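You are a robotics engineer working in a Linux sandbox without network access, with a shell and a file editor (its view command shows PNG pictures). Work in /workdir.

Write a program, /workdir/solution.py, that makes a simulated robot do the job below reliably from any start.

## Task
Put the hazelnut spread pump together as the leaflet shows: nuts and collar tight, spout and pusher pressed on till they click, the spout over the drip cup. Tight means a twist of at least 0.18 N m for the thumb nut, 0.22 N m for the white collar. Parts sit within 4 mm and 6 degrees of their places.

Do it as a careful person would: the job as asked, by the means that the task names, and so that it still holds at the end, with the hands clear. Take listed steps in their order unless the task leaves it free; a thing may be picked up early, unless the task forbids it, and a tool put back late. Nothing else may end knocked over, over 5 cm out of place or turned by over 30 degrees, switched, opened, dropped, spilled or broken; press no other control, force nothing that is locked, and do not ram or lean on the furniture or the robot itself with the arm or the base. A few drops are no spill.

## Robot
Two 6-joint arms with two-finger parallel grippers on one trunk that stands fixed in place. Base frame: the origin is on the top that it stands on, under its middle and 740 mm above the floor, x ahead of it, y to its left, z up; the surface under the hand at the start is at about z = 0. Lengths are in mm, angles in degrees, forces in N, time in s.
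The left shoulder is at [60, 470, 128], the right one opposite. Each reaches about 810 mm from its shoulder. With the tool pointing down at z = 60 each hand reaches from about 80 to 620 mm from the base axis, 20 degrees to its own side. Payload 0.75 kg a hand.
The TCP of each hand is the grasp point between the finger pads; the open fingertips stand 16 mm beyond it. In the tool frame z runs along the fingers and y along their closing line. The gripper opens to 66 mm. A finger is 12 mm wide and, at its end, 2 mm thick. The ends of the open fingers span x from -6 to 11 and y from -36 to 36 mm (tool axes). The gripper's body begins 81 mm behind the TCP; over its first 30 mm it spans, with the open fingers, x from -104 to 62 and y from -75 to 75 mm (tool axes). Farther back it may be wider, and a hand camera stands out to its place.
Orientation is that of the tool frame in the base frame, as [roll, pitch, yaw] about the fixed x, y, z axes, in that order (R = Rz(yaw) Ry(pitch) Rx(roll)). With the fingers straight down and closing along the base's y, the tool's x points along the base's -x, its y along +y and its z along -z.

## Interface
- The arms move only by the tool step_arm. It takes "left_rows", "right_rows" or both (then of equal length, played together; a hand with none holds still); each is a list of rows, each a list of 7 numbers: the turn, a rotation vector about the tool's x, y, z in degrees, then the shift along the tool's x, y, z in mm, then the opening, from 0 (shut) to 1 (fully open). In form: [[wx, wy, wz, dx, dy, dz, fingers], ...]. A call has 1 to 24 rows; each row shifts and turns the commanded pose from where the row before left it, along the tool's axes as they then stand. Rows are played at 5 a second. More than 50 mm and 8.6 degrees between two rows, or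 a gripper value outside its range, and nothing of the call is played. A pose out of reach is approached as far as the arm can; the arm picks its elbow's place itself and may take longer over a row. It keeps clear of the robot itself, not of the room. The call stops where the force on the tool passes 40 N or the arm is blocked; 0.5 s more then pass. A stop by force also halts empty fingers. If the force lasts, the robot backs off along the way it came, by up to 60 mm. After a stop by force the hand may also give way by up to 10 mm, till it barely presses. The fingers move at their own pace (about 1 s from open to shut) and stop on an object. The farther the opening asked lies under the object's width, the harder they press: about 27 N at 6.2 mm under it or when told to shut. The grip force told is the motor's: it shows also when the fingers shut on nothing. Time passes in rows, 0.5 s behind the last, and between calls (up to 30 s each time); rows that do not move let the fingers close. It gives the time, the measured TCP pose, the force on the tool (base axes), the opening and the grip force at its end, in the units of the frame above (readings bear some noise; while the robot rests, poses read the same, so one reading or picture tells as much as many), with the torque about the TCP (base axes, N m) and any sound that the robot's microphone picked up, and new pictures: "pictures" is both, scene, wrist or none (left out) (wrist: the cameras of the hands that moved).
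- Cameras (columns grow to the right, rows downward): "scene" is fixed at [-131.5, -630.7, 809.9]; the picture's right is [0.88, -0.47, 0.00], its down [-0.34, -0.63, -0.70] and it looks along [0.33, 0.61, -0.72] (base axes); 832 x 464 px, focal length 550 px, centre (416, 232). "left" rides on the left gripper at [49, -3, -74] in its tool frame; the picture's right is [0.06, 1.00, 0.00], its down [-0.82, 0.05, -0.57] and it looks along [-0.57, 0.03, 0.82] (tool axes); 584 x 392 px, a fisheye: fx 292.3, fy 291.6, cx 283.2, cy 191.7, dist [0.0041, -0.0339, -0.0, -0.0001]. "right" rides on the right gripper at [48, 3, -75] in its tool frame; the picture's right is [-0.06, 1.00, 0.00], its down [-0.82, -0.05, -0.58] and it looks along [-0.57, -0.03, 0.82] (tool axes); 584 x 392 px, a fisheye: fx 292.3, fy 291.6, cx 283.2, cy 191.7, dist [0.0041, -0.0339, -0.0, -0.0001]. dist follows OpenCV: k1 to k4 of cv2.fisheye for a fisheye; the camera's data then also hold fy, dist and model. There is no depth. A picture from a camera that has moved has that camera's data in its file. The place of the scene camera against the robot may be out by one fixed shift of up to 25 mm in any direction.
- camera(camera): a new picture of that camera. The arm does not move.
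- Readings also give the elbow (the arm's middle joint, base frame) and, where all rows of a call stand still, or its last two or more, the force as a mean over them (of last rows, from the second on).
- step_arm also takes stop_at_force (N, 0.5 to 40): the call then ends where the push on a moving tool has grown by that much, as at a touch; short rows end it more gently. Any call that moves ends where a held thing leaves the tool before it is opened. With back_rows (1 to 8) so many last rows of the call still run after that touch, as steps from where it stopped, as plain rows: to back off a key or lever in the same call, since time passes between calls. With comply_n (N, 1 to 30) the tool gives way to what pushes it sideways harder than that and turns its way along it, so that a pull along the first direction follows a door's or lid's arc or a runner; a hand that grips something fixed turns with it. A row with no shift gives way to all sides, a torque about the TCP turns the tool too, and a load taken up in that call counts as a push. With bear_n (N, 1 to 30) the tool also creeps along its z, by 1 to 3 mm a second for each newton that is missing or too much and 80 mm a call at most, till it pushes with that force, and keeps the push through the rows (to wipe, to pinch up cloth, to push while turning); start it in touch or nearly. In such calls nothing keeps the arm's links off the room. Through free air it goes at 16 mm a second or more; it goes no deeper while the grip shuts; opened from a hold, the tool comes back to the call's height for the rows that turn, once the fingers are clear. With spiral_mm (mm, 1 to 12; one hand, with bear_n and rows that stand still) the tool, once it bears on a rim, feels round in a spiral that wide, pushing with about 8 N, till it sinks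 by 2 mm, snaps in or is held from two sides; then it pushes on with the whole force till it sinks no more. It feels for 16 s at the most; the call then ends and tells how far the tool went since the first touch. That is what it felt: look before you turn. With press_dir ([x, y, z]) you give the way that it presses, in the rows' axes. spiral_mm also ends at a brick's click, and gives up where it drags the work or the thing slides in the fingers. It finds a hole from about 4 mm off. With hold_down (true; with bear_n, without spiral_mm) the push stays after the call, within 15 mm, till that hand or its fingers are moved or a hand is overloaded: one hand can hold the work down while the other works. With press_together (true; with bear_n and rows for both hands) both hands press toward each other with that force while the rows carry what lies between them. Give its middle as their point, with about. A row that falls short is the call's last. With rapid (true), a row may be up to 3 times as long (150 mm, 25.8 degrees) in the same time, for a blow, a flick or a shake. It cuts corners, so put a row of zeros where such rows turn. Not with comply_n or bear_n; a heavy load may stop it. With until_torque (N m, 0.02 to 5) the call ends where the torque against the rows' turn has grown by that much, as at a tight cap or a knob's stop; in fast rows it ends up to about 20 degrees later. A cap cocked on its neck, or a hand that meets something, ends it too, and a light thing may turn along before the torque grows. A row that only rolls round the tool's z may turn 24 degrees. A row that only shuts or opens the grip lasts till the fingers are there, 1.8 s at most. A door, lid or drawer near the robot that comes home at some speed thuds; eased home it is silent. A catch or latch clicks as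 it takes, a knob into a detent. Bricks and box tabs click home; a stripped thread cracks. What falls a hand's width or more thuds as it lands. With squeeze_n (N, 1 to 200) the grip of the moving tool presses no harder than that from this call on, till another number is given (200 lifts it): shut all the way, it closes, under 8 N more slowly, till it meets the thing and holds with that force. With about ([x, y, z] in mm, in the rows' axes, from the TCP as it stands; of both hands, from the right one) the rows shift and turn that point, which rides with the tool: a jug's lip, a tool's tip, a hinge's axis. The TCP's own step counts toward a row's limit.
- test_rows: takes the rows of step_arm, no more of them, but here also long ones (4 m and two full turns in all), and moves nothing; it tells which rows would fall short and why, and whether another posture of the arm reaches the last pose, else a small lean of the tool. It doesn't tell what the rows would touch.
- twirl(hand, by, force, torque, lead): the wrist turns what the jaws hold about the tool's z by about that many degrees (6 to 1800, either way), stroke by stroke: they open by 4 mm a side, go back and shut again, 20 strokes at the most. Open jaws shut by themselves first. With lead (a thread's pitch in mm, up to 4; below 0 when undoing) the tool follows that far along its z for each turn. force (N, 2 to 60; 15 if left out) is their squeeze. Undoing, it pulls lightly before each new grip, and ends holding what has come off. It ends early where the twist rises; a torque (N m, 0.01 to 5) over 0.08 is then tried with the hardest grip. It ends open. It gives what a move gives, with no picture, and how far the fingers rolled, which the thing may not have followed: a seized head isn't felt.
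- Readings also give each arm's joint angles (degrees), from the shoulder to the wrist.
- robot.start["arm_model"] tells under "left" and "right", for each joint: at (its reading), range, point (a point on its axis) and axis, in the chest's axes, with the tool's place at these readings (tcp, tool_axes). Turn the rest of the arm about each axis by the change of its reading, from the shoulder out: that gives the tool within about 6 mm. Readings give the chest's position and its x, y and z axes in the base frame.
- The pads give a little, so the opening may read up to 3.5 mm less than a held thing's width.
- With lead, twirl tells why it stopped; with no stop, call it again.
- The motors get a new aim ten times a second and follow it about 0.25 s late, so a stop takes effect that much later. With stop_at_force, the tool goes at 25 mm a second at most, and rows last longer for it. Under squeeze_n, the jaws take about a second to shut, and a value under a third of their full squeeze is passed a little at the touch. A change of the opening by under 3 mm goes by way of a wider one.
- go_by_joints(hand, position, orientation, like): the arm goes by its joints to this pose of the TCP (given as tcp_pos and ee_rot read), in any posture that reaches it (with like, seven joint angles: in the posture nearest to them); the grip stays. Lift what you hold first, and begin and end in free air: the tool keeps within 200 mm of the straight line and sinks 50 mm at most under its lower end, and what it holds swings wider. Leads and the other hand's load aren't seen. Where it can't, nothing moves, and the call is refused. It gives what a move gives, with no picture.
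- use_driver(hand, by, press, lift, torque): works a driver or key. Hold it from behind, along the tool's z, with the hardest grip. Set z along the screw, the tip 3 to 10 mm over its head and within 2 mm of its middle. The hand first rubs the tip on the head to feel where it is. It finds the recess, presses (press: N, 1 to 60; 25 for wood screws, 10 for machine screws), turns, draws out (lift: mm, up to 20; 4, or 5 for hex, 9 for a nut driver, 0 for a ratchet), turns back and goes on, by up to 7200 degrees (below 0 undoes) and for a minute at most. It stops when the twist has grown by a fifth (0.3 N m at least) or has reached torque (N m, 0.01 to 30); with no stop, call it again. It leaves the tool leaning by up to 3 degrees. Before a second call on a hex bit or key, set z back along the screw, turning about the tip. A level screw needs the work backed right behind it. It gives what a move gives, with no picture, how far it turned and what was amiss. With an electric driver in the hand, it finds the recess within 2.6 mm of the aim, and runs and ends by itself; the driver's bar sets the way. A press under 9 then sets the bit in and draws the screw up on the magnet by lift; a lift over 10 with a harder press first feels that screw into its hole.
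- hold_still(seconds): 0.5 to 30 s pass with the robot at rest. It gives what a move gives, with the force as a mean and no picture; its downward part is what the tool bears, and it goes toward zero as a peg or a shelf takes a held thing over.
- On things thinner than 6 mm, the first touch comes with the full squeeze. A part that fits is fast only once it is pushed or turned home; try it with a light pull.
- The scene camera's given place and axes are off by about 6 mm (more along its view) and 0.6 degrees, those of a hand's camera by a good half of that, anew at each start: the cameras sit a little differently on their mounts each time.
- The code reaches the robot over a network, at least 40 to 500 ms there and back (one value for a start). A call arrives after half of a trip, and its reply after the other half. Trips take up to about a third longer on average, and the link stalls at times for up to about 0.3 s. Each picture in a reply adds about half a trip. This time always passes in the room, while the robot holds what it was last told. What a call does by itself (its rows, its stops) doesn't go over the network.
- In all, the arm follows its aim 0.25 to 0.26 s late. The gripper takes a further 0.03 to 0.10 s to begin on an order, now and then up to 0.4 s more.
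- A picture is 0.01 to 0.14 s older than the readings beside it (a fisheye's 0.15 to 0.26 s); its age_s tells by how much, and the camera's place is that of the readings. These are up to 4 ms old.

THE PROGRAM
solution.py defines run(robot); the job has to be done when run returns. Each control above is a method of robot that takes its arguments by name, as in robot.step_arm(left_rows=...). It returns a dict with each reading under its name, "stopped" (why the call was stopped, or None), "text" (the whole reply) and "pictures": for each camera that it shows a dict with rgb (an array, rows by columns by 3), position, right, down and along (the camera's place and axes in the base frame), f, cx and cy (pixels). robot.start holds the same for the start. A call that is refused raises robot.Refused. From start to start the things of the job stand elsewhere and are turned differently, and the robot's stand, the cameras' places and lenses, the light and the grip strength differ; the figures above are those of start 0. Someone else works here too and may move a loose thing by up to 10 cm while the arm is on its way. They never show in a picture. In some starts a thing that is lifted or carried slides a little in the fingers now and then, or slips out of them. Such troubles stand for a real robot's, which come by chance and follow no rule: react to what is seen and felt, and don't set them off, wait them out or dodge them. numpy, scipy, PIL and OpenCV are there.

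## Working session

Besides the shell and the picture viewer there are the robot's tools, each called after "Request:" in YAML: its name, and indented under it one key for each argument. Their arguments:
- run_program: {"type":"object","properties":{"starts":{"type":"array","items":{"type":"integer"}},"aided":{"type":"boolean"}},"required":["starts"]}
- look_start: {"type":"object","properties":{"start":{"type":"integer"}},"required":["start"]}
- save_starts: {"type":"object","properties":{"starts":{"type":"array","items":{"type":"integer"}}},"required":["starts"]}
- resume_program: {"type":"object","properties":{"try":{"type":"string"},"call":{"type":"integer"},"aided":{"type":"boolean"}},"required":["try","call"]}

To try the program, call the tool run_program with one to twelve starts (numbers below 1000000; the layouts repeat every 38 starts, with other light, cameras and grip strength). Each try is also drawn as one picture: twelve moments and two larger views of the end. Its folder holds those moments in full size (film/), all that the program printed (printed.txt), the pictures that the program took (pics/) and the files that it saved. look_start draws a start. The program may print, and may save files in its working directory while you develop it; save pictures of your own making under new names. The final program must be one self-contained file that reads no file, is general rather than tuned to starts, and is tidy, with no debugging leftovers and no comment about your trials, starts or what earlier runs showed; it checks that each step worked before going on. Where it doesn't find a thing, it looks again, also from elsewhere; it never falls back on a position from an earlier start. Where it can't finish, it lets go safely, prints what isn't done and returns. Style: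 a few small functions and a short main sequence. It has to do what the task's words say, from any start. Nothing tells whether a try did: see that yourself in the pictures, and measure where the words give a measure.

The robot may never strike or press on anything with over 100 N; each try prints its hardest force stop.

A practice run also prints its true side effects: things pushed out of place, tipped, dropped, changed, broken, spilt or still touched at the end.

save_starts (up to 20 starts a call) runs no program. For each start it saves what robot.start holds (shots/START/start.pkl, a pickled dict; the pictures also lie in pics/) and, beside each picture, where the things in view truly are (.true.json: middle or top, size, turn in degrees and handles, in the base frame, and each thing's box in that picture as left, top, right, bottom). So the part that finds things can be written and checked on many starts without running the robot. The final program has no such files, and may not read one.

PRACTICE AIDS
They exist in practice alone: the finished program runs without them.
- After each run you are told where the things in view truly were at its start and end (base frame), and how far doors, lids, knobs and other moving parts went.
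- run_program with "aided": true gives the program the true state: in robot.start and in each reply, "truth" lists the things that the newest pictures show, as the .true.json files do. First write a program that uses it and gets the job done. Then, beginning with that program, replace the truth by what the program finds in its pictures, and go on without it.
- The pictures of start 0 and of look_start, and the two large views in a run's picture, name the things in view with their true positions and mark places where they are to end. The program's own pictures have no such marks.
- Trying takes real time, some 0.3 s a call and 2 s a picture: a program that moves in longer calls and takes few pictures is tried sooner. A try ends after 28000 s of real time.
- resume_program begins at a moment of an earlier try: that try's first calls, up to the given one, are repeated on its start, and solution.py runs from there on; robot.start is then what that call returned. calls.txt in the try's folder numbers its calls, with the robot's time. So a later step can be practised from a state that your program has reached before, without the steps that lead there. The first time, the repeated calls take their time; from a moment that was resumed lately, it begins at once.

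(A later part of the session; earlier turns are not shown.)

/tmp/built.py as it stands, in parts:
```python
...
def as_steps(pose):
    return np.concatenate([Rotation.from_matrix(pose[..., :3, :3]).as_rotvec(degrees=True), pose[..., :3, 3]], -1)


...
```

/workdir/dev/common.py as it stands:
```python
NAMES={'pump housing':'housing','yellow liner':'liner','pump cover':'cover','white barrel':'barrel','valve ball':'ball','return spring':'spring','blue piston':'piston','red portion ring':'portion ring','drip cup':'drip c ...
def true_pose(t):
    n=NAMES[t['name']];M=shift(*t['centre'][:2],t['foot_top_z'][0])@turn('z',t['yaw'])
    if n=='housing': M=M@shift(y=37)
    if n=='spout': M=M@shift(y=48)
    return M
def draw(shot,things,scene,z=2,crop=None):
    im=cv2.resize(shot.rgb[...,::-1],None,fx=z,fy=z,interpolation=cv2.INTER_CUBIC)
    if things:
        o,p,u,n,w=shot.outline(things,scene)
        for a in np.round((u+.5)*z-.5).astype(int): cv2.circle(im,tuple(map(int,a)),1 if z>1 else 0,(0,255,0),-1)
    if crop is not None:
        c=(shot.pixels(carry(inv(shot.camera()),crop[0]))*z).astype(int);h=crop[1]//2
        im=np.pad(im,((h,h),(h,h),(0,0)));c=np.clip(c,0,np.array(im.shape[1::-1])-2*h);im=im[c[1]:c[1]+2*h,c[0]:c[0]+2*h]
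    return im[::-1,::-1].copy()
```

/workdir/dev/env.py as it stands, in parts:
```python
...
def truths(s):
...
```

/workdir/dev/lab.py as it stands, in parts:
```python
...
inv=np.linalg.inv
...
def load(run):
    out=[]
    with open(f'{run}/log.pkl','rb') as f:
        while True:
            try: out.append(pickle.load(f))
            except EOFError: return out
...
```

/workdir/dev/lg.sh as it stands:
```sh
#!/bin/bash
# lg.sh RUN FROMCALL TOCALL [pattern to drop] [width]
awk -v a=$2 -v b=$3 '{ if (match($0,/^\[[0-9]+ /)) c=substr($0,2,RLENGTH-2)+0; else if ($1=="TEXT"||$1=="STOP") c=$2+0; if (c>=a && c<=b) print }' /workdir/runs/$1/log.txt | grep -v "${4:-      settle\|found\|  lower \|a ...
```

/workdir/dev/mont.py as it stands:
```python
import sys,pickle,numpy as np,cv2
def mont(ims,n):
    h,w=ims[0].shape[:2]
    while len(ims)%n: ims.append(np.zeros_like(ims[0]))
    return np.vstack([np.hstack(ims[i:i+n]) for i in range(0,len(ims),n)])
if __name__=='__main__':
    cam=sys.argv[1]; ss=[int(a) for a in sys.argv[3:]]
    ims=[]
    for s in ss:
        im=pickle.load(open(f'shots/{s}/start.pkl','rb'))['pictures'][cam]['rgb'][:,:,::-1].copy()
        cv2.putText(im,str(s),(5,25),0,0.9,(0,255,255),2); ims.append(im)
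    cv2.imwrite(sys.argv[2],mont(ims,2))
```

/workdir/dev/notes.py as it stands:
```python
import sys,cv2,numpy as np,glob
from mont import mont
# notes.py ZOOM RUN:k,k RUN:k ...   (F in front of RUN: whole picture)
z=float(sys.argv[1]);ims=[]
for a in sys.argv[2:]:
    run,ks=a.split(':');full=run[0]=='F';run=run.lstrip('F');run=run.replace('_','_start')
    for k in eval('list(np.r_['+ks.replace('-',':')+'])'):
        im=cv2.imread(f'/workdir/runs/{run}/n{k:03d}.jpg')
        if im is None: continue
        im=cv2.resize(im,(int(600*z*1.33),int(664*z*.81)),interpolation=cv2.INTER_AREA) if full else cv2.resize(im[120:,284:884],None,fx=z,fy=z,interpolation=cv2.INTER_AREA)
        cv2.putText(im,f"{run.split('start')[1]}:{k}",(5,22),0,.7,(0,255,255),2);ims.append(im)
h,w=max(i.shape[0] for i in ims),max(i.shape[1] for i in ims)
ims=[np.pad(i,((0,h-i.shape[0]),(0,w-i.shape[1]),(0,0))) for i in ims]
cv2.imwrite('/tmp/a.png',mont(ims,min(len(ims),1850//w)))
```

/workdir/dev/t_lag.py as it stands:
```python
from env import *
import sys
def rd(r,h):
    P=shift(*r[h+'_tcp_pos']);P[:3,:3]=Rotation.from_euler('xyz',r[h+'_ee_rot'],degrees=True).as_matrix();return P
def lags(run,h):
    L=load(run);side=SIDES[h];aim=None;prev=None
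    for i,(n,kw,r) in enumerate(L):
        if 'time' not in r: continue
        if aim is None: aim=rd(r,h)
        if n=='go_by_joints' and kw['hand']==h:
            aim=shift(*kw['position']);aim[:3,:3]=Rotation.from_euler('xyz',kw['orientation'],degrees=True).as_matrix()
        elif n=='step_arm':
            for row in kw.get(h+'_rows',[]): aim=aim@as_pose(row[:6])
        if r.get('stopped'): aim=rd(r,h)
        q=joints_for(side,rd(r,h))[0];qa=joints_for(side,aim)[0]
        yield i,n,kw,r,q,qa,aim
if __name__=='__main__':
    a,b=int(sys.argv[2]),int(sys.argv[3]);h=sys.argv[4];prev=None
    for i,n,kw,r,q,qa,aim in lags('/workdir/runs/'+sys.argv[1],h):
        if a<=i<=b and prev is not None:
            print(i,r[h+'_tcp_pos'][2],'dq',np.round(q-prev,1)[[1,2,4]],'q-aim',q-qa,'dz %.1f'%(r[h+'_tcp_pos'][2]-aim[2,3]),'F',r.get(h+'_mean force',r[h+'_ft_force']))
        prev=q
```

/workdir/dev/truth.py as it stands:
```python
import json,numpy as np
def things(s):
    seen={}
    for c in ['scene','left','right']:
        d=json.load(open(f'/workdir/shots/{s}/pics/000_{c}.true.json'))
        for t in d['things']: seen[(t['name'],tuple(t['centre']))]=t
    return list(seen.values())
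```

```bash
cd /workdir/dev; grep -h "tighten\|strokes" ../runs/029_start{48,67}/log.txt | sed 's/  */ /g; s/| mine.*true//; s/\[ /[/g; s/(array.*//' | cut -c1-150 | head -60
```

```text
[239 452] strokes left -30 30 27.0 
[491 859] tighten [0.0, -0.05, -0.05, -0.05, -0.03, -0.09, -0.07, -0.05, -0.08] 25.8 [-11.8, 9.6, -0.4]  [72. -0.7 123. ] t0 y128 [115.0, 131.0]
[517 897] tighten [0.0, 0.04, -0.0, -0.01, 0.01, -0.08, -0.04, -0.02, 0.06] 25.8 [-14.7, 11.3, 0.1]  [72. 0.3 122. ] t0 y57 [114.0, 130.0]
[538 929] tighten [0.0, -0.08, -0.04, -0.04, -0.09, -0.02, 0.02, -0.06, -0.08] 26.2 [-13.6, 11.3, 0.2]  [72. 0.3 122. ] t0 y-12 [114.0, 130.0]
[562 964] tighten [0.0, -0.07, -0.02, -0.09, -0.07, -0.08, -0.13, 0.01, -0.0] 25.9 [-10.0, 9.0, 0.3]  [72. -0.7 122. ] t0 y-87 [114.0, 130.0]
[584 998] tighten [0.0, -0.02, -0.03, -0.06, -0.05, -0.06, -0.03, -0.02, -0.01] 25.6 [-10.7, 9.2, 0.6]  [72. -0.7 122. ] t0 y-156 [114.0, 130.0]
[611 1036] tighten [0.0, -0.03, -0.01, -0.03, -0.04, -0.1, -0.11, -0.1, -0.04] 26.8 [-16.7, 13.2, -0.5]  [72. -0.7 122. ] t0 y145 [114.0, 130.0]
[631 1067] tighten [0.0, -0.06, 0.02, -0.06, -0.15, -0.13, -0.06, -0.08, -0.1] 26.0 [-11.2, 10.1, -3.4]  [72. -0.7 121. ] t0 y55 [113.0, 129.0]
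[652 1098] tighten [0.0, -0.02, -0.02, -0.06, -0.08, -0.11, -0.06, -0.1, -0.08] 25.9 [-10.7, 7.9, -0.2]  [72. -0.7 121. ] t0 y-17 [113.0, 129.0]
[673 1129] tighten [0.0, 0.03, -0.08, -0.07, -0.04, -0.12, -0.13, -0.1, -0.08] 26.0 [-11.2, 8.3, -0.7]  [72. -0.7 121. ] t0 y-87 [113.0, 129.0]
[706 1176] tighten [0.0, 0.09, 0.1, 0.14, 0.15, 0.1, 0.23, 0.17, 0.13] 26.8 [-12.5, 6.7, -0.2]  [72. -0.7 121. ] t0 y-142 [113.0, 129.0]
[721 1197] tighten [0.0, 0.12, 0.12, 0.02, 0.0, 0.1, 0.28, 0.27, 0.29] 25.9 [-16.8, 14.8, -0.6]  [72. -0.7 121. ] t0 y-156 [113.0, 129.0]
[727 1206] tighten [0.0, 0.34] 26.0 [9.6, -12.0, 10.9]  [72. -0.7 121. ] t0 y-156 [113.0, 129.0]
[734 1216] tighten [0.0, 0.31] 25.7 [5.3, -7.2, 11.4]  [72. -0.7 121. ] t0 y-156 [113.0, 129.0]
[780 1295] strokes left -150 150 0.0 
[838 1423] tighten [0.0, 0.1, 0.14, 0.26, 0.31] 25.8 [7.7, -6.7, 0.5]  [-72.7 0.6 121. ] t0 y162 [113.0, 129.0]
[851 1441] tighten [0.0, 0.16, 0.04, -0.03, 0.28, 0.4] 25.8 [1.2, -1.2, 0.2]  [-72.7 0.6 121. ] t0 y159 [113.0, 129.0]
[1076 1802] strokes left -150 150 15.0 
[1161 1948] strokes left -150 150 9.0 
[1192 2029] tighten [0.0, 0.38] 53.5 [-16.4, 11.7, -12.4]  [0.3 -0.5 135. ] t0 y-69 [121.0, 149.0]
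[1201 2043] tighten [0.0, 0.43] 53.3 [8.0, -7.7, 0.6]  [0.3 -0.5 135. ] t0 y-70 [121.0, 149.0]
[299 485] strokes left -40 40 21.0 
[495 781] tighten [0.0, -0.03, -0.06, -0.04, -0.02, -0.02, 0.03, 0.07, 0.09] 26.1 [-11.9, 10.3, -1.1]  [72.4 -0.1 121. ] t0 y53 [113.0, 129.0]
[512 801] tighten [0.0, 0.05, 0.13, 0.02, 0.19, 0.2, 0.2, 0.26, 0.25] 25.8 [-17.6, 13.6, -2.1]  [72.4 -0.1 121. ] t0 y19 [113.0, 129.0]
[521 812] tighten [0.0, 0.35] 26.2 [9.6, -11.1, 11.5]  [72.4 -0.1 121. ] t0 y19 [113.0, 129.0]
[529 822] tighten [0.0, 0.46] 26.1 [12.5, -14.6, 11.7]  [72.4 -0.1 121. ] t0 y19 [113.0, 129.0]
[571 882] strokes left -150 150 0.0 
[635 998] tighten [0.0, 0.04, -0.09, 0.13, 0.15, 0.25, 0.32] 25.7 [-3.0, 1.2, -3.3]  [-72.2 0.5 121. ] t0 y36 [113.0, 129.0]
[645 1010] tighten [0.0, 0.33] 26.8 [0.8, 0.8, 0.3]  [-72.2 0.5 121. ] t0 y35 [113.0, 129.0]
[891 1354] strokes left -150 150 6.0 
[921 1408] tighten [0.0, 0.24, 0.26, 0.37, 0.12, 0.47] 52.9 [14.4, -12.6, 6.9]  [-0. -0.3 135. ] t0 y121 [121.0, 149.0]
[930 1419] tighten [0.0, 0.45] 54.5 [-4.7, 2.5, -3.0]  [-0. -0.3 135. ] t0 y121 [121.0, 149.0]
```

```bash
cd /workdir/dev; cat > t_house.py <<'E'
from env import *
for run in sys.argv[1:]:
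    H0=None;last=np.zeros(3);out=[]
    for k,(n,kw,r) in enumerate(load('/workdir/runs/'+run)):
        H=[t for t in r.get('truth',[]) if 'housing' in t['name']]
        if not H: continue
        P=true_pose(H[0]);H0=P if H0 is None else H0;d=as_steps(inv(H0)@P)[2:5]
        if abs(d-last).max()>2.2: out.append(f'{k}:{d.round(0)}');last=d
    print(run,' '.join(out))
E
python3 t_house.py 029_start48; ./lg.sh 029_start48 1072 1100 "settle\|found\|lower" 200
```

```text
029_start48 1091:[  5. -14.   1.] 1092:[  7. -18.   0.]
[1072 1797] <110> load 0.52 0.58 53.5 [-0.1 0.6 0.2 0.1 -0. 0.1] kept [0.2 1.5 -0.2 0. 0.1 -0.] | mine [0.1 -0.9 141.4] t0.6 true [0.3 0. 141.] t0 y0 [127.0, 155.0]
[1076 1802] <111> pump 0.63 [-0.2 -0. 0. 0.1 -1.4 0.2] line:0.00 cove:0.69 barr:0.00 coll:0.53 drip:0.00 thum:0.58 thum:0.65 pist:0.59 | mine [0. -0. 38.] t0.1 true [0.3 0. 37.] t13 y-91 [27.0, 47.0]
[1076 1802] strokes left -150 150 15.0 (([40.5, 39.5, 46.1, 0.5, 81. , 3.5]), 578.8)
[1081 1810] <112> pump 0.66 [0.1 0. 0.2 -0.1 0.5 -0.2] line:0.00 cove:0.77 barr:0.00 coll:0.54 drip:0.00 thum:0.59 thum:0.60 pist:0.61 | mine [-0. -0. 38.] t0.2 true [0.3 0. 37.] t13 y-91 [27.0, 47.0]
 STOP 1088 stopped in row 4 (left hand): the torque grew by the amount asked; the commanded pose is now the measured one
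[1089 1826] stroke 0 70.86 True False -0.09 [-8.1 -3.1 -8.5] 52.1 | mine [0.6 -0.6 140.1] t0.5 true [-0.8 -3. 144.] t13 y-59 [122.0, 167.0]
[1097 1839] TROUBLE the fingers have missed the collar
```

```bash
cd /workdir/dev; python3 - <<'E'
from t_lag import *
run='/workdir/runs/029_start48'
for i,n,kw,r,q,qa,aim in lags(run,'left'):
    if 1081<=i<=1097:
        T={NAMES.get(t['name']):t for t in r.get('truth',[])};c=T.get('collar',{})
        print(i,len(kw.get('left_rows',[])),r['left_tcp_pos'],'q',q.round(0),'lag',(q-qa).round(1),'gap',r['left_finger_gap'],'F',r['left_ft_force'],c.get('centre'),c.get('tilt'),c.get('yaw'))
E
./lg.sh 029_start48 1082 1097 "found" 200 | head -30; ./lg.sh 029_start48 1160 1200 "settle\|found\|lower" 200
```

```text
1082 9 [499.7, 90.4, 189.2] q [ 41.  39.  39.   1.  87. 154.] lag [ 0.   1.8 -0.   0.   0.3 -0.2] gap 63.5 F [-2.3, 2.7, -2.9] [500.0, 86.0, 141.0] 0 -88.0
1083 7 [501.3, 89.4, 161.0] q [ 41.  39.  46.   1.  81. 154.] lag [-0.   2.9  0.   0.2  0.2 -0.2] gap 63.5 F [17.5, -14.5, 4.3] [500.0, 86.0, 141.0] 0 -88.0
1084 4 [501.5, 89.9, 156.4] q [ 41.  39.  47.   0.  80. 154.] lag [-0.1  0.6 -0.2  0.2  0.4 -0.1] gap 63.5 F [-7.3, 5.1, -2.3] [500.0, 86.0, 141.0] 0 -88.0
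1085 3 [502.3, 89.2, 153.6] q [ 41.  39.  47.   0.  80. 154.] lag [-0.1  0.8 -0.9  0.2  0.8 -0.1] gap 63.5 F [1.9, -2.0, 5.1] [500.0, 86.0, 141.0] 0 -88.0
1086 3 [501.6, 89.9, 147.2] q [ 41.  39.  48.   0.  79. 154.] lag [-0.1  0.7 -0.1  0.   0.1  0.1] gap 63.5 F [4.5, -3.6, 3.4] [500.0, 86.0, 141.0] 0 -88.0
1087 1 [501.2, 89.1, 146.7] q [ 41.  39.  48.   0.  79. 154.] lag [ 0.1  0.9 -0.4 -0.1  0.4  0. ] gap 55.3 F [3.4, -1.7, 3.7] [501.0, 87.0, 141.0] 0 -87.0
1088 14 [493.3, 86.6, 141.3] q [41. 39. 49.  1. 80. 78.] lag [0. 0. 0. 0. 0. 0.] gap 52.1 F [-5.2, 6.0, -2.0] [498.0, 87.0, 144.0] 13 -147.0
1089 1 [493.3, 86.3, 141.3] q [41. 39. 49.  1. 79. 78.] lag [-0.   0.6 -0.5  0.1  0.4  0. ] gap 52.1 F [10.3, -7.9, 9.1] [498.0, 87.0, 144.0] 13 -147.0
1090 1 [494.4, 85.8, 140.2] q [41. 39. 49.  1. 79. 78.] lag [-0.   0.6 -0.3 -0.  -0.2  0. ] gap 64.5 F [1.4, -1.6, -0.7] [501.0, 86.0, 141.0] 0 -148.0
1091 6 [496.1, 77.6, 145.2] q [ 42.  38.  49.   1.  77. 152.] lag [ 0.5  0.3 -0.4 -0.2 -2.1 -2.7] gap 66.1 F [16.9, -16.9, 0.5] [499.0, 100.0, 141.0] 0 -140.0
1092 4 [496.9, 87.6, 149.5] q [ 41.  39.  48.   0.  80. 154.] lag [ 0.5 -0.1  0.3  0.3 -1.8 -1.8] gap 65.2 F [-2.0, -0.3, -6.6] [499.0, 104.0, 141.0] 0 -137.0
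1093 3 [500.0, 95.9, 151.7] q [ 40.  39.  47.  -0.  81. 156.] lag [ 0.  -0.5  0.4  0.2 -0.6  0.1] gap 64.7 F [-12.0, 10.2, -5.3] [499.0, 104.0, 141.0] 0 -137.0
1094 3 [502.3, 94.3, 155.2] q [ 40.  39.  47.  -0.  81. 155.] lag [-0.1 -0.6 -0.1 -0.3  0.1  0.4] gap 64.7 F [-13.7, 11.9, -4.0] [499.0, 104.0, 141.0] 0 -137.0
1095 3 [502.5, 90.1, 153.6] q [ 40.  39.  47.   1.  80. 154.] lag [-0.1 -0.7 -0.2 -0.1 -0.1  0.5] gap 64.7 F [3.1, -2.4, 3.5] [499.0, 104.0, 141.0] 0 -137.0
1096 3 [502.7, 90.1, 151.4] q [ 40.  39.  47.   1.  80. 154.] lag [-0.1 -0.6 -0.5 -0.   0.1  0.4] gap 64.7 F [-7.7, 6.6, -0.3] [499.0, 104.0, 141.0] 0 -137.0
1097 1 [505.4, 92.3, 148.2] q [ 40.  39.  47.   0.  79. 153.] lag [-0.3 -0.4 -0.3 -0.4 -0.4 -0.2] gap 49.0 F [-6.5, 8.0, 0.2] [499.0, 104.0, 141.0] 0 -137.0
[1082 1814] settle 0 [-1.8 1.1 39.6] [0.4 1. 0.2] [0. 1.8 -0. 0. 0.3 -0.2] -5.92
[1083 1816] settle 1 [-0.1 -0.1 11.4] [0.3 1. -0.1] [-0. 2.9 0. 0.2 0.2 -0.2] 0.8
[1084 1818] settle 2 [0.1 0.4 6.8] [0.3 0.8 -0.1] [-0.1 0.6 -0.2 0.2 0.4 -0.1] -4.0
[1085 1820] settle 3 [0.9 -0.3 4.] [0.3 0.8 -0.1] [-0.1 0.8 -0.9 0.2 0.8 -0.1] 0.55
[1086 1821] settle 4 [0.3 0.4 -2.5] [0.2 0.5 -0.1] [-0.1 0.7 -0.1 0. 0.1 0.1] 1.37
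[1086 1821] settled 4 0.5 -2.47 [0.2 0.5 -0.1]
 STOP 1088 stopped in row 4 (left hand): the torque grew by the amount asked; the commanded pose is now the measured one
[1089 1826] stroke 0 70.86 True False -0.09 [-8.1 -3.1 -8.5] 52.1 | mine [0.6 -0.6 140.1] t0.5 true [-0.8 -3. 144.] t13 y-59 [122.0, 167.0]
[1091 1829] settle 0 [-5.9 -12.7 -4.1] [0.5 2. 3.3] [0.5 0.3 -0.4 -0.2 -2.1 -2.7] -0.51
[1092 1831] settle 1 [-5.1 -2.4 -0.1] [-0.1 0.2 -0.1] [0.5 -0.1 0.3 0.3 -1.8 -1.8] -10.44
[1093 1832] settle 2 [-1.9 6.1 2.] [0.1 -0.8 -2.4] [0. -0.5 0.4 0.2 -0.6 0.1] -9.11
[1094 1834] settle 3 [0.5 4.4 5.6] [0.5 -0.1 -1.1] [-0.1 -0.6 -0.1 -0.3 0.1 0.4] -7.05
[1095 1835] settle 4 [0.6 0. 4.1] [0.2 1. -0.4] [-0.1 -0.7 -0.2 -0.1 -0.1 0.5] 1.11
[1096 1837] settle 5 [0.8 0.1 1.9] [0. 0.8 -0.2] [-0.1 -0.6 -0.5 -0. 0.1 0.4] -5.03
[1096 1837] settled 5 0.8 1.9 [0. 0.8 -0.2]
[1097 1839] TROUBLE the fingers have missed the collar
[1161 1948] strokes left -150 150 9.0 (([39.3, 42.4, 39.9, 0.7, 90.1, 3.5]), 587.5)
[1166 1967] <113> pump 0.65 [0.1 0.1 1.2 -0.8 1.6 -0.3] line:0.00 cove:0.72 barr:0.00 coll:0.53 drip:0.01 thum:0.57 thum:0.66 pist:0.60 | mine [0. -0. 38.] t0.2 true [1.2 -1.7 37.] t4 y-93 [28.0, 46.0
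[1173 1985] stroke 0 286.44 False False 0.02 [-1.2 1.3 -5.4] 53.8 | mine [0.4 -0.4 140.1] t0.2 true [0.3 -0.5 138.] t0 y-5 [124.0, 152.0]
[1179 2005] stroke 1 286.78 False False -0.02 [-1.7 0.4 -2.4] 53.8 | mine [-0. 0. 137.8] t0.2 true [0.3 -0.5 136.] t0 y55 [122.0, 150.0]
 STOP 1183 stopped in row 15 (left hand): the torque grew by the amount asked; the commanded pose is now the measured one
[1184 2018] stroke 2 118.77 True True -0.19 [-1.7 0.9 -0.1] 53.9 | mine [-0. 0. 135.7] t0.2 true [0.3 -0.5 135.] t0 y-69 [121.0, 149.0]
[1192 2029] tighten [0.0, 0.38] 53.5 [-16.4, 11.7, -12.4] | mine [-0. 0. 135.] t0.2 true [0.3 -0.5 135.] t0 y-69 [121.0, 149.0]
[1195 2033] <114> pump 0.57 [-0. 0.1 0.1 -0.3 -0.1 -0.3] line:0.00 cove:0.71 barr:0.00 coll:0.49 drip:0.56 thum:0.54 thum:0.58 pist:0.37 | mine [-0. -0. 38.] t0.2 true [1.2 -1.7 37.] t4 y-93 [28.0, 45
```

```bash
cd /workdir/dev; ./lg.sh 029_start42 618 700 "found\|on table" 200 | sed 's/\] \[[^]]*\] \[[^]]*\] |/] |/' | awk 'NR<40 || /load|TROUBLE|feel/ || NR>75' | head -75; python3 notes.py .6 029_42:94,95,96,97,98
```

```text
[624 1153] <90> pump 0.57 [0.2 0.1 -0. -2.4 -0.6 0.5] line:0.26 cove:0.54 barr:0.68 drip:0.00 thum:0.31 thum:0.57 pist:0.45 
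[624 1153] <91> pump 0.57 [0.2 0.1 -0. -2.4 -0.6 0.5] line:0.46 cove:0.55 barr:0.72 drip:0.00 thum:0.53 thum:0.29 pist:0.56 
[628 1161] settle 0 [1.9 -1.2 69.8] [1. -0.7 -2.1] [-0. 0.8 -0.6 -0.4 0.3 0.5] -0.47
[629 1164] settle 1 [0.9 -2.8 7.9] [0.6 -0.1 -0.2] [-0.2 0.2 0.4 -0.5 0.1 -0.1] -0.33
[630 1166] settle 2 [-1.9 -1.5 -1.5] [0.2 0.1 0.4] [-0.1 0.2 1.1 -0.6 -0. -0.1] -0.27
[631 1167] settle 3 [0.5 0.2 -2.4] [0.4 -0.2 0.1] [-0.2 0.9 -0.1 -0.6 0.4 0.3] -0.26
[631 1167] settled 3 0.49 -2.45 [0.4 -0.2 0.1]
[632 1167] settle 0 [0.5 2.4 -3.5] [0.4 -0.2 0.2] [-0.2 0.9 -0.1 -0.6 0.4 0.3] -0.26
[633 1170] settle 1 [-0.7 2.2 -2.6] [0.3 -0.2 -0.1] [-0.1 3. 0.4 -0.2 0.1 -0.1] -8.62
[634 1171] settle 2 [-0.9 0.9 -3.8] [0.2 0.4 0.1] [0. 3.2 0. -0.6 0.3 0.4] -8.49
[634 1171] settled 2 1.23 -3.82 [0.2 0.4 0.1]
[637 1175] <94> load 0.12 0.5 54.0 [-0.1 0.1 0.5 -0.1 0.2 -0.1] SLIP [0.1 1.6 -0.5 -0.7 0.4 0.1] | mine [-41.4 134.4 64.4] t1.9 true [-42. 134. 64.] t1 y-29 [50.0, 78.0]
[641 1184] <95> load 0.45 0.45 53.9 [0. -0. 0. 0. -0.1 -0.1] kept [-0. -0.4 0.1 -0. -0.1 -0.2] | mine [1.9 -5.1 225.2] t2.7 true [0. -6. 225.] t3 y-10 [209.0, 240.0]
[641 1184] <96> over 0.52 [0. -0. 0. 0.1 0. -0.2] | mine [1.8 -5.1 225.4] t2.7 true [0. -6. 225.] t3 y-10 [209.0, 240.0]
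[641 1184] settle 0 [-2.8 -4.1 35.9] [1.3 0.4 -2.1] [-0. 0.3 0.3 -0.7 -0. 0.2] -0.41
[642 1187] settle 1 [-0.6 0.6 7.8] [0.8 -0.3 -0.3] [0. 0.1 0.8 -0.4 -0.3 -0.3] -1.54
[643 1188] settle 2 [-0.2 0.8 4.1] [0.7 -0.3 -0.3] [0. 0.2 0.5 -0.2 -0.2 -0.3] 0.06
[644 1190] settle 3 [-0.3 -0. -2.4] [0.3 0.1 0.4] [0. 0.5 0.5 -0.3 0. -0.1] -3.95
[644 1190] settled 3 0.28 -2.37 [0.3 0.1 0.4]
[644 1190] lower 52.13 push -3.95 [-0.3 -0.] | mine [-2.5 -2.2 187.1] t0.2 true [-5. -3. 187.] t1 y-11 [172.0, 202.0]
[645 1191] lower 52.02 push -1.71 [-0.1 -0.] | mine [-2.6 -2.1 187.] t0.4 true [-5. -3. 186.] t1 y-11 [171.0, 201.0]
[646 1193] lower 50.73 push -0.28 [0.2 0.2] | mine [-2.8 -1.8 185.7] t0.5 true [-5. -3. 185.] t1 y-11 [170.0, 200.0]
[647 1194] lower 48.34 push -0.09 [0.5 0.3] | mine [-2.8 -1.5 183.3] t0.5 true [-5. -3. 183.] t1 y-11 [168.0, 198.0]
[648 1196] lower 46.82 push 0.95 [0.3 0.8] | mine [-3.3 -1.8 181.8] t0.6 true [-5. -3. 181.] t2 y-11 [166.0, 196.0]
[649 1197] lower 46.86 push 2.6 [0.5 1.4] | mine [-3.8 -1.5 181.9] t0.8 true [-6. -3. 181.] t2 y-11 [166.0, 197.0]
[650 1199] lower 46.69 push 4.59 [0.5 1.6] | mine [-3.9 -1.5 181.7] t1.1 true [-6. -2. 181.] t1 y-11 [167.0, 196.0]
[650 1199] feel 0 3 [-0.5 -1.6 -0.]
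[652 1208] lower 44.69 push 1.98 [0.1 0.8] | mine [-3.2 -1.9 179.7] t1.0 true [-5. -3. 180.] t9 y-13 [160.0, 200.0]
[653 1209] lower 44.77 push 2.09 [0.2 0.8] | mine [-3.2 -1.8 179.8] t0.9 true [-5. -3. 180.] t9 y-13 [160.0, 200.0]
[654 1210] lower 44.69 push 6.82 [0.3 0.9] | mine [-3.2 -1.7 179.7] t1.3 true [-5. -3. 180.] t9 y-13 [160.0, 200.0]
[655 1212] lower 44.91 push 0.0 [-0.7 2.4] | mine [-3.4 -1.9 179.9] t1.4 true [-5. -3. 180.] t9 y-13 [160.0, 200.0]
[656 1213] lower 44.91 push -0.04 [-0.7 2.3] | mine [-3.3 -2. 179.9] t1.4 true [-5. -3. 180.] t9 y-13 [160.0, 200.0]
[657 1215] lower 44.91 push 1.68 [-0.5 2.4] | mine [-3.3 -1.8 179.9] t1.6 true [-5. -3. 180.] t9 y-13 [160.0, 200.0]
[658 1216] lower 44.86 push 3.23 [-0.7 2.5] | mine [-3.4 -2. 179.9] t1.8 true [-5. -3. 180.] t9 y-13 [160.0, 200.0]
[658 1216] feel 1.5 3 [0.7 -2.5 -0.]
[660 1225] lower 44.03 push 1.18 [-1.1 2.9] | mine [-3.7 -2.5 179.] t2.1 true [-5. -3. 180.] t12 y-15 [158.0, 201.0]
[661 1227] lower 44.04 push 9.74 [-0.9 4.5] | mine [-5. -2.4 179.] t3.4 true [-6. -3. 180.] t11 y-15 [158.0, 201.0]
[662 1228] lower 44.37 push -2.1 [0.7 2.2] | mine [-5.2 -2.4 179.4] t3.4 true [-6. -3. 180.] t11 y-15 [159.0, 201.0]
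[663 1230] lower 44.52 push 5.0 [1.2 3.3] | mine [-6.1 -2.1 179.5] t4.5 true [-7. -3. 180.] t11 y-15 [159.0, 201.0]
[663 1230] feel -1.5 4 [-1.2 -3.3 -0.]
[668 1243] feel 3 4 [2.4 -9.7 -0.]
[673 1256] feel 0 6 [0.8 -8.5 -0.]
[677 1268] TROUBLE the collar does not go in
[682 1277] <97> load 0.05 0.29 53.3 [-0. 0. 0. -0. 0. -0.] SLIP [-0.2 10.8 1.5 -5.7 -0.3 1.1] | mine [-45.4 138.6 78.4] t10.2 true [-42. 138. 74.] t16 y-34 [50.0, 99.0]
[687 1286] TROUBLE the hand meets something
[692 1295] <98> load 0.27 0.49 53.3 [0. -0.2 -0.2 0.1 0. 0.1] SLIP [-0.1 4.9 0.3 3.6 0.3 -2.2] | mine [-39.3 140.1 69.4] t4.8 true [-40. 139. 68.] t5 y-33 [50.0, 86.0]
[695 1301] TROUBLE the hand meets something
[700 1310] <99> load 0.5 0.5 53.1 [-0. 0.1 -0. 0. 0.1 -0.] kept [-0. 0.1 -0.1 0.2 0.3 -0.4] | mine [-41. 137.2 70.1] t2.1 true [-42. 136. 69.] t2 y-33 [54.0, 84.0]
```

View /tmp/a.png

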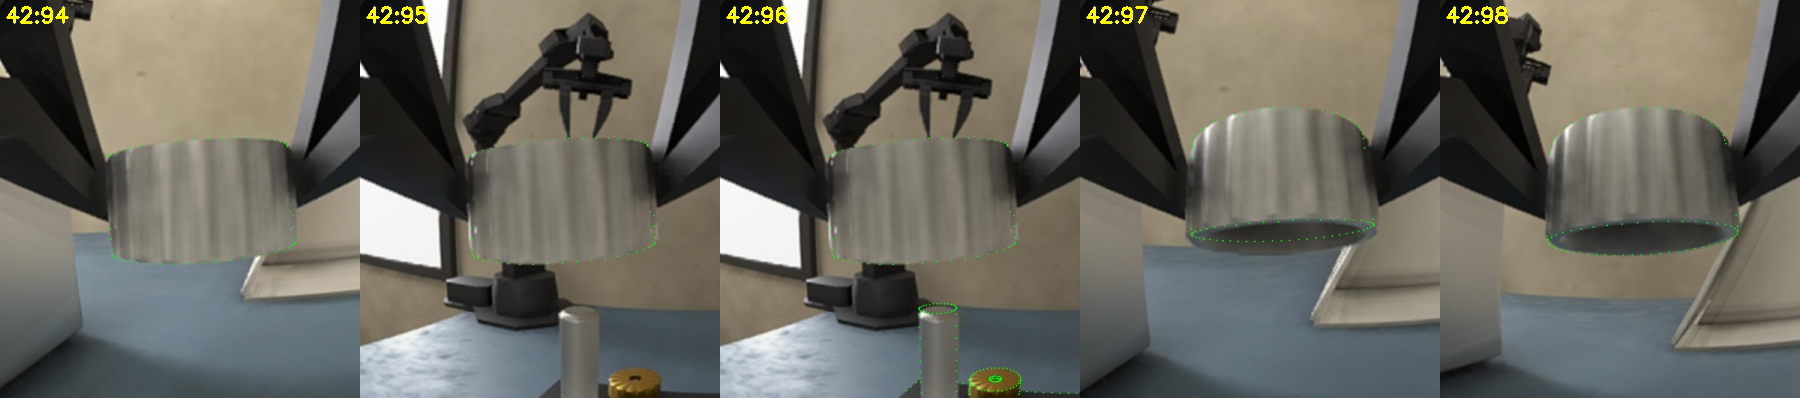

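```bash
cd /workdir/dev; ./lg.sh 029_start47 735 786 "found\|pump" 200 | cut -c1-170| awk 'NR<12 || NR%3==0'; echo; ./lg.sh 029_start65 290 329 "found\|pump" 170 | awk 'NR<10 || NR%3==0'; echo;  ./lg.sh 029_start45 60 113 "found\|pump\|lower" 170 | awk '!/settle /||/\[1[01]. /'
```

```text
[736 1425] tighten [0.0, 0.53] 53.6 [4.4, -10.8, 5.0] | mine [-0. 0. 135.] t0.2 true [0.4 0. 135.] t0 y-110 [121.0, 149.0]
[741 1433] settle 0 [-0.1 0.6 -0.1] [0.1 -0.2 0.1] [-0.2 0.2 0.3 0.2 -0.3 0.7] -3.37
[741 1433] settled 0 0.63 -0.06 [0.1 -0.2 0.1]
[743 1436] tighten [0.0, 0.56] 53.4 [0.7, -3.3, 0.1] | mine [0. -0.1 134.9] t0.3 true [0.4 0. 135.] t0 y-110 [121.0, 149.0]
saved step9.pkl at call 747
[747 1441] ferry? 12.73 13.39
[747 1441] == portion ring 12.73 right (([61.1, -1.6, 144.7, -0.9, 70.3, 3.4]), 239.7) (([74.3, 25.7, 71.2, -29. , 67.3, -115.3]), 525.0) lean -32.0
[747 1441] view 25 0
 TEXT 761 step_arm ["right hand : row 4 (row 4: the arm would meet the robot's body; short by 26.0 mm and 0.0 degrees)"]
[762 1483] <107> on table 0.8 [-0.3 -0.1 -0.2] | mine-true [5. 0.2 -0.2] t0.0/0
[762 1483] settle 0 [0.5 2.3 75.6] [-0.2 -3.2 0.1] [0.1 -4.5 -2.6 0.2 7.1 0.2] 1.6
 TEXT 763 step_arm ["right hand : row 1 (row 1: the arm would meet the robot's body; short by 6.0 mm and 2.0 degrees)"]
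[764 1488] settle 2 [-7.2 -12.8 80.] [-0.1 -0.7 0.] [0.1 -19.8 -8.7 0.4 23.4 0.4] 1.1
[767 1499] settle 5 [-7. -12.7 79.7] [0.2 -0.6 0.1] [0.2 -19.6 -8.7 0.1 23.3 0.5] 1.52
[770 1510] settle 8 [-6.6 -12.2 80.9] [0.1 -0.7 0.] [0.1 -19.8 -8.9 0.1 23.6 0.4] 1.43
[773 1522] settle 11 [-7.3 -12.5 80.4] [0. -0.8 0.2] [0.3 -19.9 -8.7 0.3 23.4 0.6] 1.31
[776 1533] settle 14 [-7.1 -11.7 80.4] [-0.1 -1.1 0.] [0.2 -20. -8.8 0.4 23.2 0.5] 1.59
[779 1544] settle 17 [-6.5 -11.5 80.9] [0.2 -1. -0.3] [0.3 -19.9 -8.9 0.2 23.4 0.4] 1.49
[782 1555] settle 20 [-7. -12.2 79.5] [-0.1 -0.9 -0.5] [0.4 -19.8 -8.7 0.3 23.2 0.5] 1.7
[785 1567] settle 23 [-6.7 -12.4 80.9] [0.1 -0.9 -0.1] [0.3 -20. -8.8 0.3 23.5 0.5] 1.22

saved step3.pkl at call 293
[293 496] == thumb nut 5.95 left (([41.6, 4.2, 141.5, 9.2, 73.6, -168.4]), 254.6) (([46.2, -7.5, 125.3, 4.2, 23.1, -11.5]), 329.7) lean 40.0
[293 496] view 25 15
 TEXT 304 step_arm ["left hand : row 9 (row 9: the arm would meet the robot's body; short by 29.0 mm and 0.0 degrees)"]
[305 518] <43> on table 0.71 [-0.4 0.2 -0.3] | mine-true [3.1 -1.2 -0.3] t0.0/0
[305 518] settle 0 [2.8 -2.3 78.7] [-0.9 3.4 0.4] [0.1 -5. -2.6 -0.2 7.1 2.] 1.4
 TEXT 306 step_arm ["left hand : row 1 (row 1: the arm would meet the robot's body; short by 7.0 mm and 2.0 degrees)"]
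[306 520] settle 1 [2.6 -2.1 78.4] [-0.9 3.4 0.4] [0.2 -18.6 -7.4 -0.7 20. 5.8] 0.9
 TEXT 307 step_arm ["left hand : row 12 (row 12: the arm would meet the robot's body; short by 5.0 mm and 0.0 degrees)"]
[309 530] settle 4 [-8.4 4.2 86.] [-1. 1.2 3.1] [0.3 -20.3 -8.8 -0.6 22.8 6.3] 1.29
[312 541] settle 7 [-9.3 6. 83.5] [-0.8 1.3 3.2] [0.3 -20.4 -8.2 -0.5 22.2 6.] 1.28
[315 552] settle 10 [-9.7 5.5 84.9] [-0.9 1.2 3.1] [0.2 -20.5 -8.4 -0.5 22.5 6.2] 1.45
[318 564] settle 13 [-9.2 6.6 86.] [-1. 1.2 3.1] [-0.1 -20.7 -8.4 -0.7 22.8 6.] 1.28
[321 575] settle 16 [-8. 5.7 84.4] [-1. 1.2 3.2] [-0.1 -20.2 -8.5 -0.7 22.4 5.8] 0.98
[324 586] settle 19 [-10.1 5. 85.3] [-0.9 1.2 3.2] [0.3 -20.5 -8.4 -0.5 22.6 6.3] 1.54
[327 597] settle 22 [-8.4 6.7 84.9] [-0.9 1.3 3.4] [0.1 -20.5 -8.4 -0.5 22.6 5.6] 1.53

[63 145] <1> on table 0.38 [1.7 -0.5 0.] | mine-true [1.3 1.7 -0.1] t0.0/0
[66 152] settled 3 1.0 0.65 [-0.2 -0.7 0.2]
[67 152] <2> on table 0.35 [-0.1 0. -0.6] | mine-true [1.2 1.7 -0.6] t0.0/0
[67 152] settled 0 0.87 1.2 [-0.2 -0.7 -0.]
[70 156] <3> load 0.29 0.51 1.7 [0. -0. -0.1 -0.1 -0.1 -0.] SLIP [-1. -9.2 -0.6 0.9 -1.6 2.6] | mine-true [0.9 1.3 -2.3] t9.8/3
[74 166] <4> load 0.53 0.63 1.7 [0.1 0.2 -0.1 0.3 -0.1 0.] SLIP [-0.1 7.3 -0.2 -0.9 -0.2 -2.] | mine-true [3.1 0.8 3.] t7.0/10
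[77 172] settled 3 1.23 -0.93 [-0.2 0.7 -0.1]
[85 185] == drip cup 4.84 right (([85.9, 27. , 94.1, -19.7, 60.2, 93.9]), 453.0) (([60.8, 20. , 104.3, -19.7, 50.7, 71.9]), 415.4) lean 16.0
[85 185] view 25 60
[99 215] <7> on table 0.53 [1.4 -0.7 0.4] | mine-true [3.4 1.3 0.3] t0.0/0
[100 218] settle 1 [-0.4 2.4 9.6] [-0.8 -0.2 -0.5] [0. 0.3 -0.1 0.3 0.2 -0.4] 0.34
[101 220] settle 2 [0.7 -0.4 2.8] [-0.2 -0.5 0.] [0. 0.2 -0. 0. 0.1 -0.2] -0.02
[102 222] settle 3 [0.6 -0.5 2.] [-0.3 -0.5 0.] [0. 0. 0.1 -0.2 0.2 -0.1] 0.1
[103 223] settle 4 [0.5 -0.4 0.8] [-0.3 -0.4 0.2] [0. -0. 0.1 -0.2 0.4 0.1] 2.52
[103 223] settled 4 0.64 0.75 [-0.3 -0.4 0.2]
[104 223] <8> on table 0.35 [0.3 -0. 0.4] | mine-true [3.7 1.3 0.7] t0.0/0
[104 223] settle 0 [0.3 -0.4 0.4] [-0.4 -0.4 0.1] [0. -0. 0.1 -0.2 0.4 0.1] 2.52
[104 223] settled 0 0.49 0.37 [-0.4 -0.4 0.1]
[107 227] <9> load 0.42 0.53 1.7 [0.4 -0.1 0. -0.2 -1. 0.1] SLIP [1.9 -3.7 -0.6 -0.4 -1.6 -1.5] | mine-true [3.4 -0.7 1.7] t4.1/2
[111 235] <10> load 0.44 0.45 1.7 [-0. -0.2 -0. 0. 0. -0.] kept [0.2 1.1 0. -0.8 -0.3 6.7] | mine [1.6 -99. 57.7] t2.8 true [2. -96. 56.] t3 y-1 [45.0, 68.0]
[111 235] <11> over 0.36 [-0. 0. 0. -0. -1.1 -0.2] | mine [1.6 -97.9 57.9] t2.8 true [2. -96. 56.] t3 y-1 [45.0, 68.0]
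[111 235] settle 0 [2. 4.5 35.] [-2.2 -1.6 0.6] [0.1 0.4 0.1 -0.2 -0. 0.4] 0.24
[112 238] settle 1 [0.1 3. 16.8] [-1.2 -0.9 -0.1] [0.3 -0.5 -0.2 -0.2 0.3 0.3] 9.81
[113 239] settle 2 [1.6 3.6 17.3] [-1.4 -1.3 -0.3] [0.4 -1.7 -0.8 -0.3 0.8 -0.3] 20.79
[113 239] TROUBLE the hand meets something
```

```bash
cd /workdir/dev; python3 - <<'E'
from env import *
for s in range(38):
    f=f'cache/layout{s}.pkl';T=pickle.load(open(f,'rb')) if os.path.exists(f) else truths(s)
    o=[(NAMES[t['name']],round(r),np.round(t['centre'][:2]).tolist()) for t in T if t['name'] in NAMES and (r:=np.hypot(t['centre'][0]-60,abs(t['centre'][1])-470))<165]
    if o: print(s,o)
E
grep -h -A3 "robot's body" ../runs/02[89]*/log.txt | grep -c body; grep -l "robot's body" ../runs/02[89]*/log.txt; grep "== thumb\|== port" ../runs/029_start{65,47}/log.txt | sed 's/  */ /g; s/array//g' | cut -c1-200
```

```text
0 [('collar', 160, [159.0, -344.0])]
1 [('thumb nut', 151, [209.0, 443.0])]
3 [('portion ring', 136, [189.0, -512.0]), ('pusher', 156, [176.0, -366.0])]
6 [('portion ring', 135, [150.0, -370.0])]
9 [('portion ring', 118, [113.0, -365.0])]
10 [('thumb nut', 149, [186.0, 391.0])]
12 [('pusher', 165, [224.0, -455.0])]
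14 [('thumb nut', 145, [195.0, 416.0])]
16 [('thumb nut', 161, [216.0, 430.0]), ('thumb nut', 161, [205.0, 539.0])]
17 [('collar', 161, [159.0, -343.0])]
20 [('thumb nut', 144, [194.0, 416.0])]
21 [('drip cup', 144, [187.0, 538.0])]
25 [('spring', 164, [209.0, -402.0])]
27 [('thumb nut', 129, [125.0, 358.0])]
31 [('thumb nut', 155, [177.0, 368.0])]
34 [('thumb nut', 129, [140.0, 369.0])]
35 [('drip cup', 157, [215.0, 446.0])]
36 [('thumb nut', 139, [159.0, 373.0])]
37 [('drip cup', 158, [213.0, 509.0])]
86
../runs/028_start0/log.txt
../runs/028_start6/log.txt
../runs/029_start47/log.txt
../runs/029_start65/log.txt
../runs/029_start65/log.txt:[181 300] == thumb nut 0.92 left (([ -9. , 1.4, 132.3, -4. , 39. , -0.6]), 297.8966222906692) (([58.2, 30.7, 62.8, -3.7, 79.1, -2.9]), 545.6018832356621) lean 8.0
../runs/029_start65/log.txt:[293 496] == thumb nut 5.95 left (([ 41.6, 4.2, 141.5, 9.2, 73.6, -168.4]), 254.669311606641) (([ 46.2, -7.5, 125.3, 4.2, 23.1, -11.5]), 329.7683562178532) lean 40.0
../runs/029_start65/log.txt:[389 696] == thumb nut 5.97 left (([ 81.5, 4.3, 141.4, -17.4, 73.7, 168.2]), 255.14064777439458) (([ 46.3, -7.6, 125.2, 4.1, 23.3, -11.5]), 329.78967008471125) lean 40.0
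../runs/029_start65/log.txt:[795 1352] == portion ring 5.68 right (([37.8, 56.5, 51. , 3. , 26.4, -3.5]), 570.4856666870209) (([63.7, 28.3, 73.5, -5.9, 32.4, 8. ]), 519.7211956917226) lean 48.0
../runs/029_start47/log.txt:[265 518] == thumb nut 1.57 left (([ -4.7, -14.3, 151.2, 16.1, 32.3, -48.8]), 207.4526225698104) (([65.3, 32.1, 61.7, 0.1, 71.3, -5.4]), 548.0576834654264) lean 16.0
../runs/029_start47/log.txt:[375 747] == thumb nut 0.95 left (([ 33.3, -14.4, 149.3, -1.7, 46.1, 33.5]), 216.59301442167944) (([57.8, 17.2, 84.3, -1.6, 79.6, -2.9]), 486.851834034345) lean 0.0
../runs/029_start47/log.txt:[747 1441] == portion ring 12.73 right (([ 61.1, -1.6, 144.7, -0.9, 70.3, 3.4]), 239.72445613327446) (([ 74.3, 25.7, 71.2, -29. , 67.3, -115.3]), 525.0837140244382) lean -3
../runs/029_start47/log.txt:[846 1679] == portion ring 15.02 right (([ 61.1, -1.6, 144.8, -0.8, 70.2, 3.4]), 239.5502217827085) (([ 74.5, 25.9, 70.8, -29.3, 67.7, -114.8]), 526.312156002652) lean -32.
../runs/029_start47/log.txt:[943 1914] == portion ring 15.98 right (([ 65.9, -1.6, 144.8, -3.8, 70.2, 0.1]), 239.36211749215988) (([ 74.6, 25.8, 70.9, -29.3, 67.7, -114.8]), 525.9757927253719) lean -3
```

```bash
cd /workdir/dev; python3 notes.py .9 F029_47:107 F029_65:43 F029_45:11;  ./lg.sh 029_start53 280 295 "found\|settle" 200;./lg.sh 029_start47 100 108 "found\|settle" 200;./lg.sh 029_start67 150 159 "found\|settle" 200;./lg.sh 029_start39 815 823 "found\|settle" 200
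```

```text
[283 469] <43> on table 0.56 [0.8 -0.4 -0.] | mine-true [-1.5 2.1 -0.] t0.0/0
[287 475] <44> on table 0.46 [0.1 -0.1 -0.2] | mine-true [-1.4 2. -0.2] t0.0/0
[290 478] <45> load 0.47 0.53 26.7 [0. 0.1 -0. 0.2 0.1 0.1] kept [0.7 -0.4 0.1 -1.4 -0. 2.7] | mine-true [-1.5 2.5 0.3] t0.2/0
 STOP 292 stopped (left hand): the held thing left the tool; the commanded pose is now the measured one
[294 484] <46> load 0.02 0.09 0.0 [0. 0. 0. 0. -0. 0.] kept [-0. 6.1 0. -0.2 -0. 6.9] | mine [-73.4 -0.6 151.3] t0.6 true [71.7 0.8 121.] t0 y-169 [113.0, 129.0]
[294 484] TROUBLE the thumb nut does not sit in the fingers
[103 213] <10> pump 0.73 [-0.3 -0. -0. 1. 0.2 0.7] drip:0.56 | mine [0.1 -101. 15.6] t0.1 true [2.1 -102. 16.] t0 y0 [7.0, 25.0]
[103 213] <11> pump 0.73 [-0.3 -0. -0. 1. 0.2 0.7] drip:0.60 | mine [0.1 -101. 15.6] t0.1 true [2.1 -102. 16.] t0 y0 [7.0, 25.0]
[107 220] <12> on table 0.04 [4.6 -9.7 -0.] | mine-true [0.8 -71.5 -0.5] t0.0/0
[107 220] TROUBLE the liner is not where it was
[152 248] <21> on table 0.48 [0.3 1.1 -0.8] | mine-true [4.7 -0.4 -1.3] t0.0/0
[156 253] <22> on table 0.03 [0. -0. -0.] | mine-true [93.7 34.6 -1.3] t0.0/0
[158 255] <23> on table 0.1 [7.4 10.9 0.8] | mine-true [101.1 45.5 -0.5] t0.0/0
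[158 255] TROUBLE the cover is not where it was
[816 1212] <121> on table 0.57 [0.9 -6.2 0.1] | mine-true [8.8 -4.1 -2.3] t0.0/0
[818 1214] <122> on table 0.54 [0.1 -0.1 -0.] | mine-true [8.9 -4.2 -2.3] t0.0/0
[821 1218] <123> on table 0.18 [0.8 1.3 0.8] | mine-true [9.7 -2.9 -1.6] t0.0/0
[823 1220] <124> on table 0.2 [3.4 -4.7 -0.5] | mine-true [13.1 -7.6 -2.1] t0.0/0
[823 1220] TROUBLE the pusher is not where it was
```

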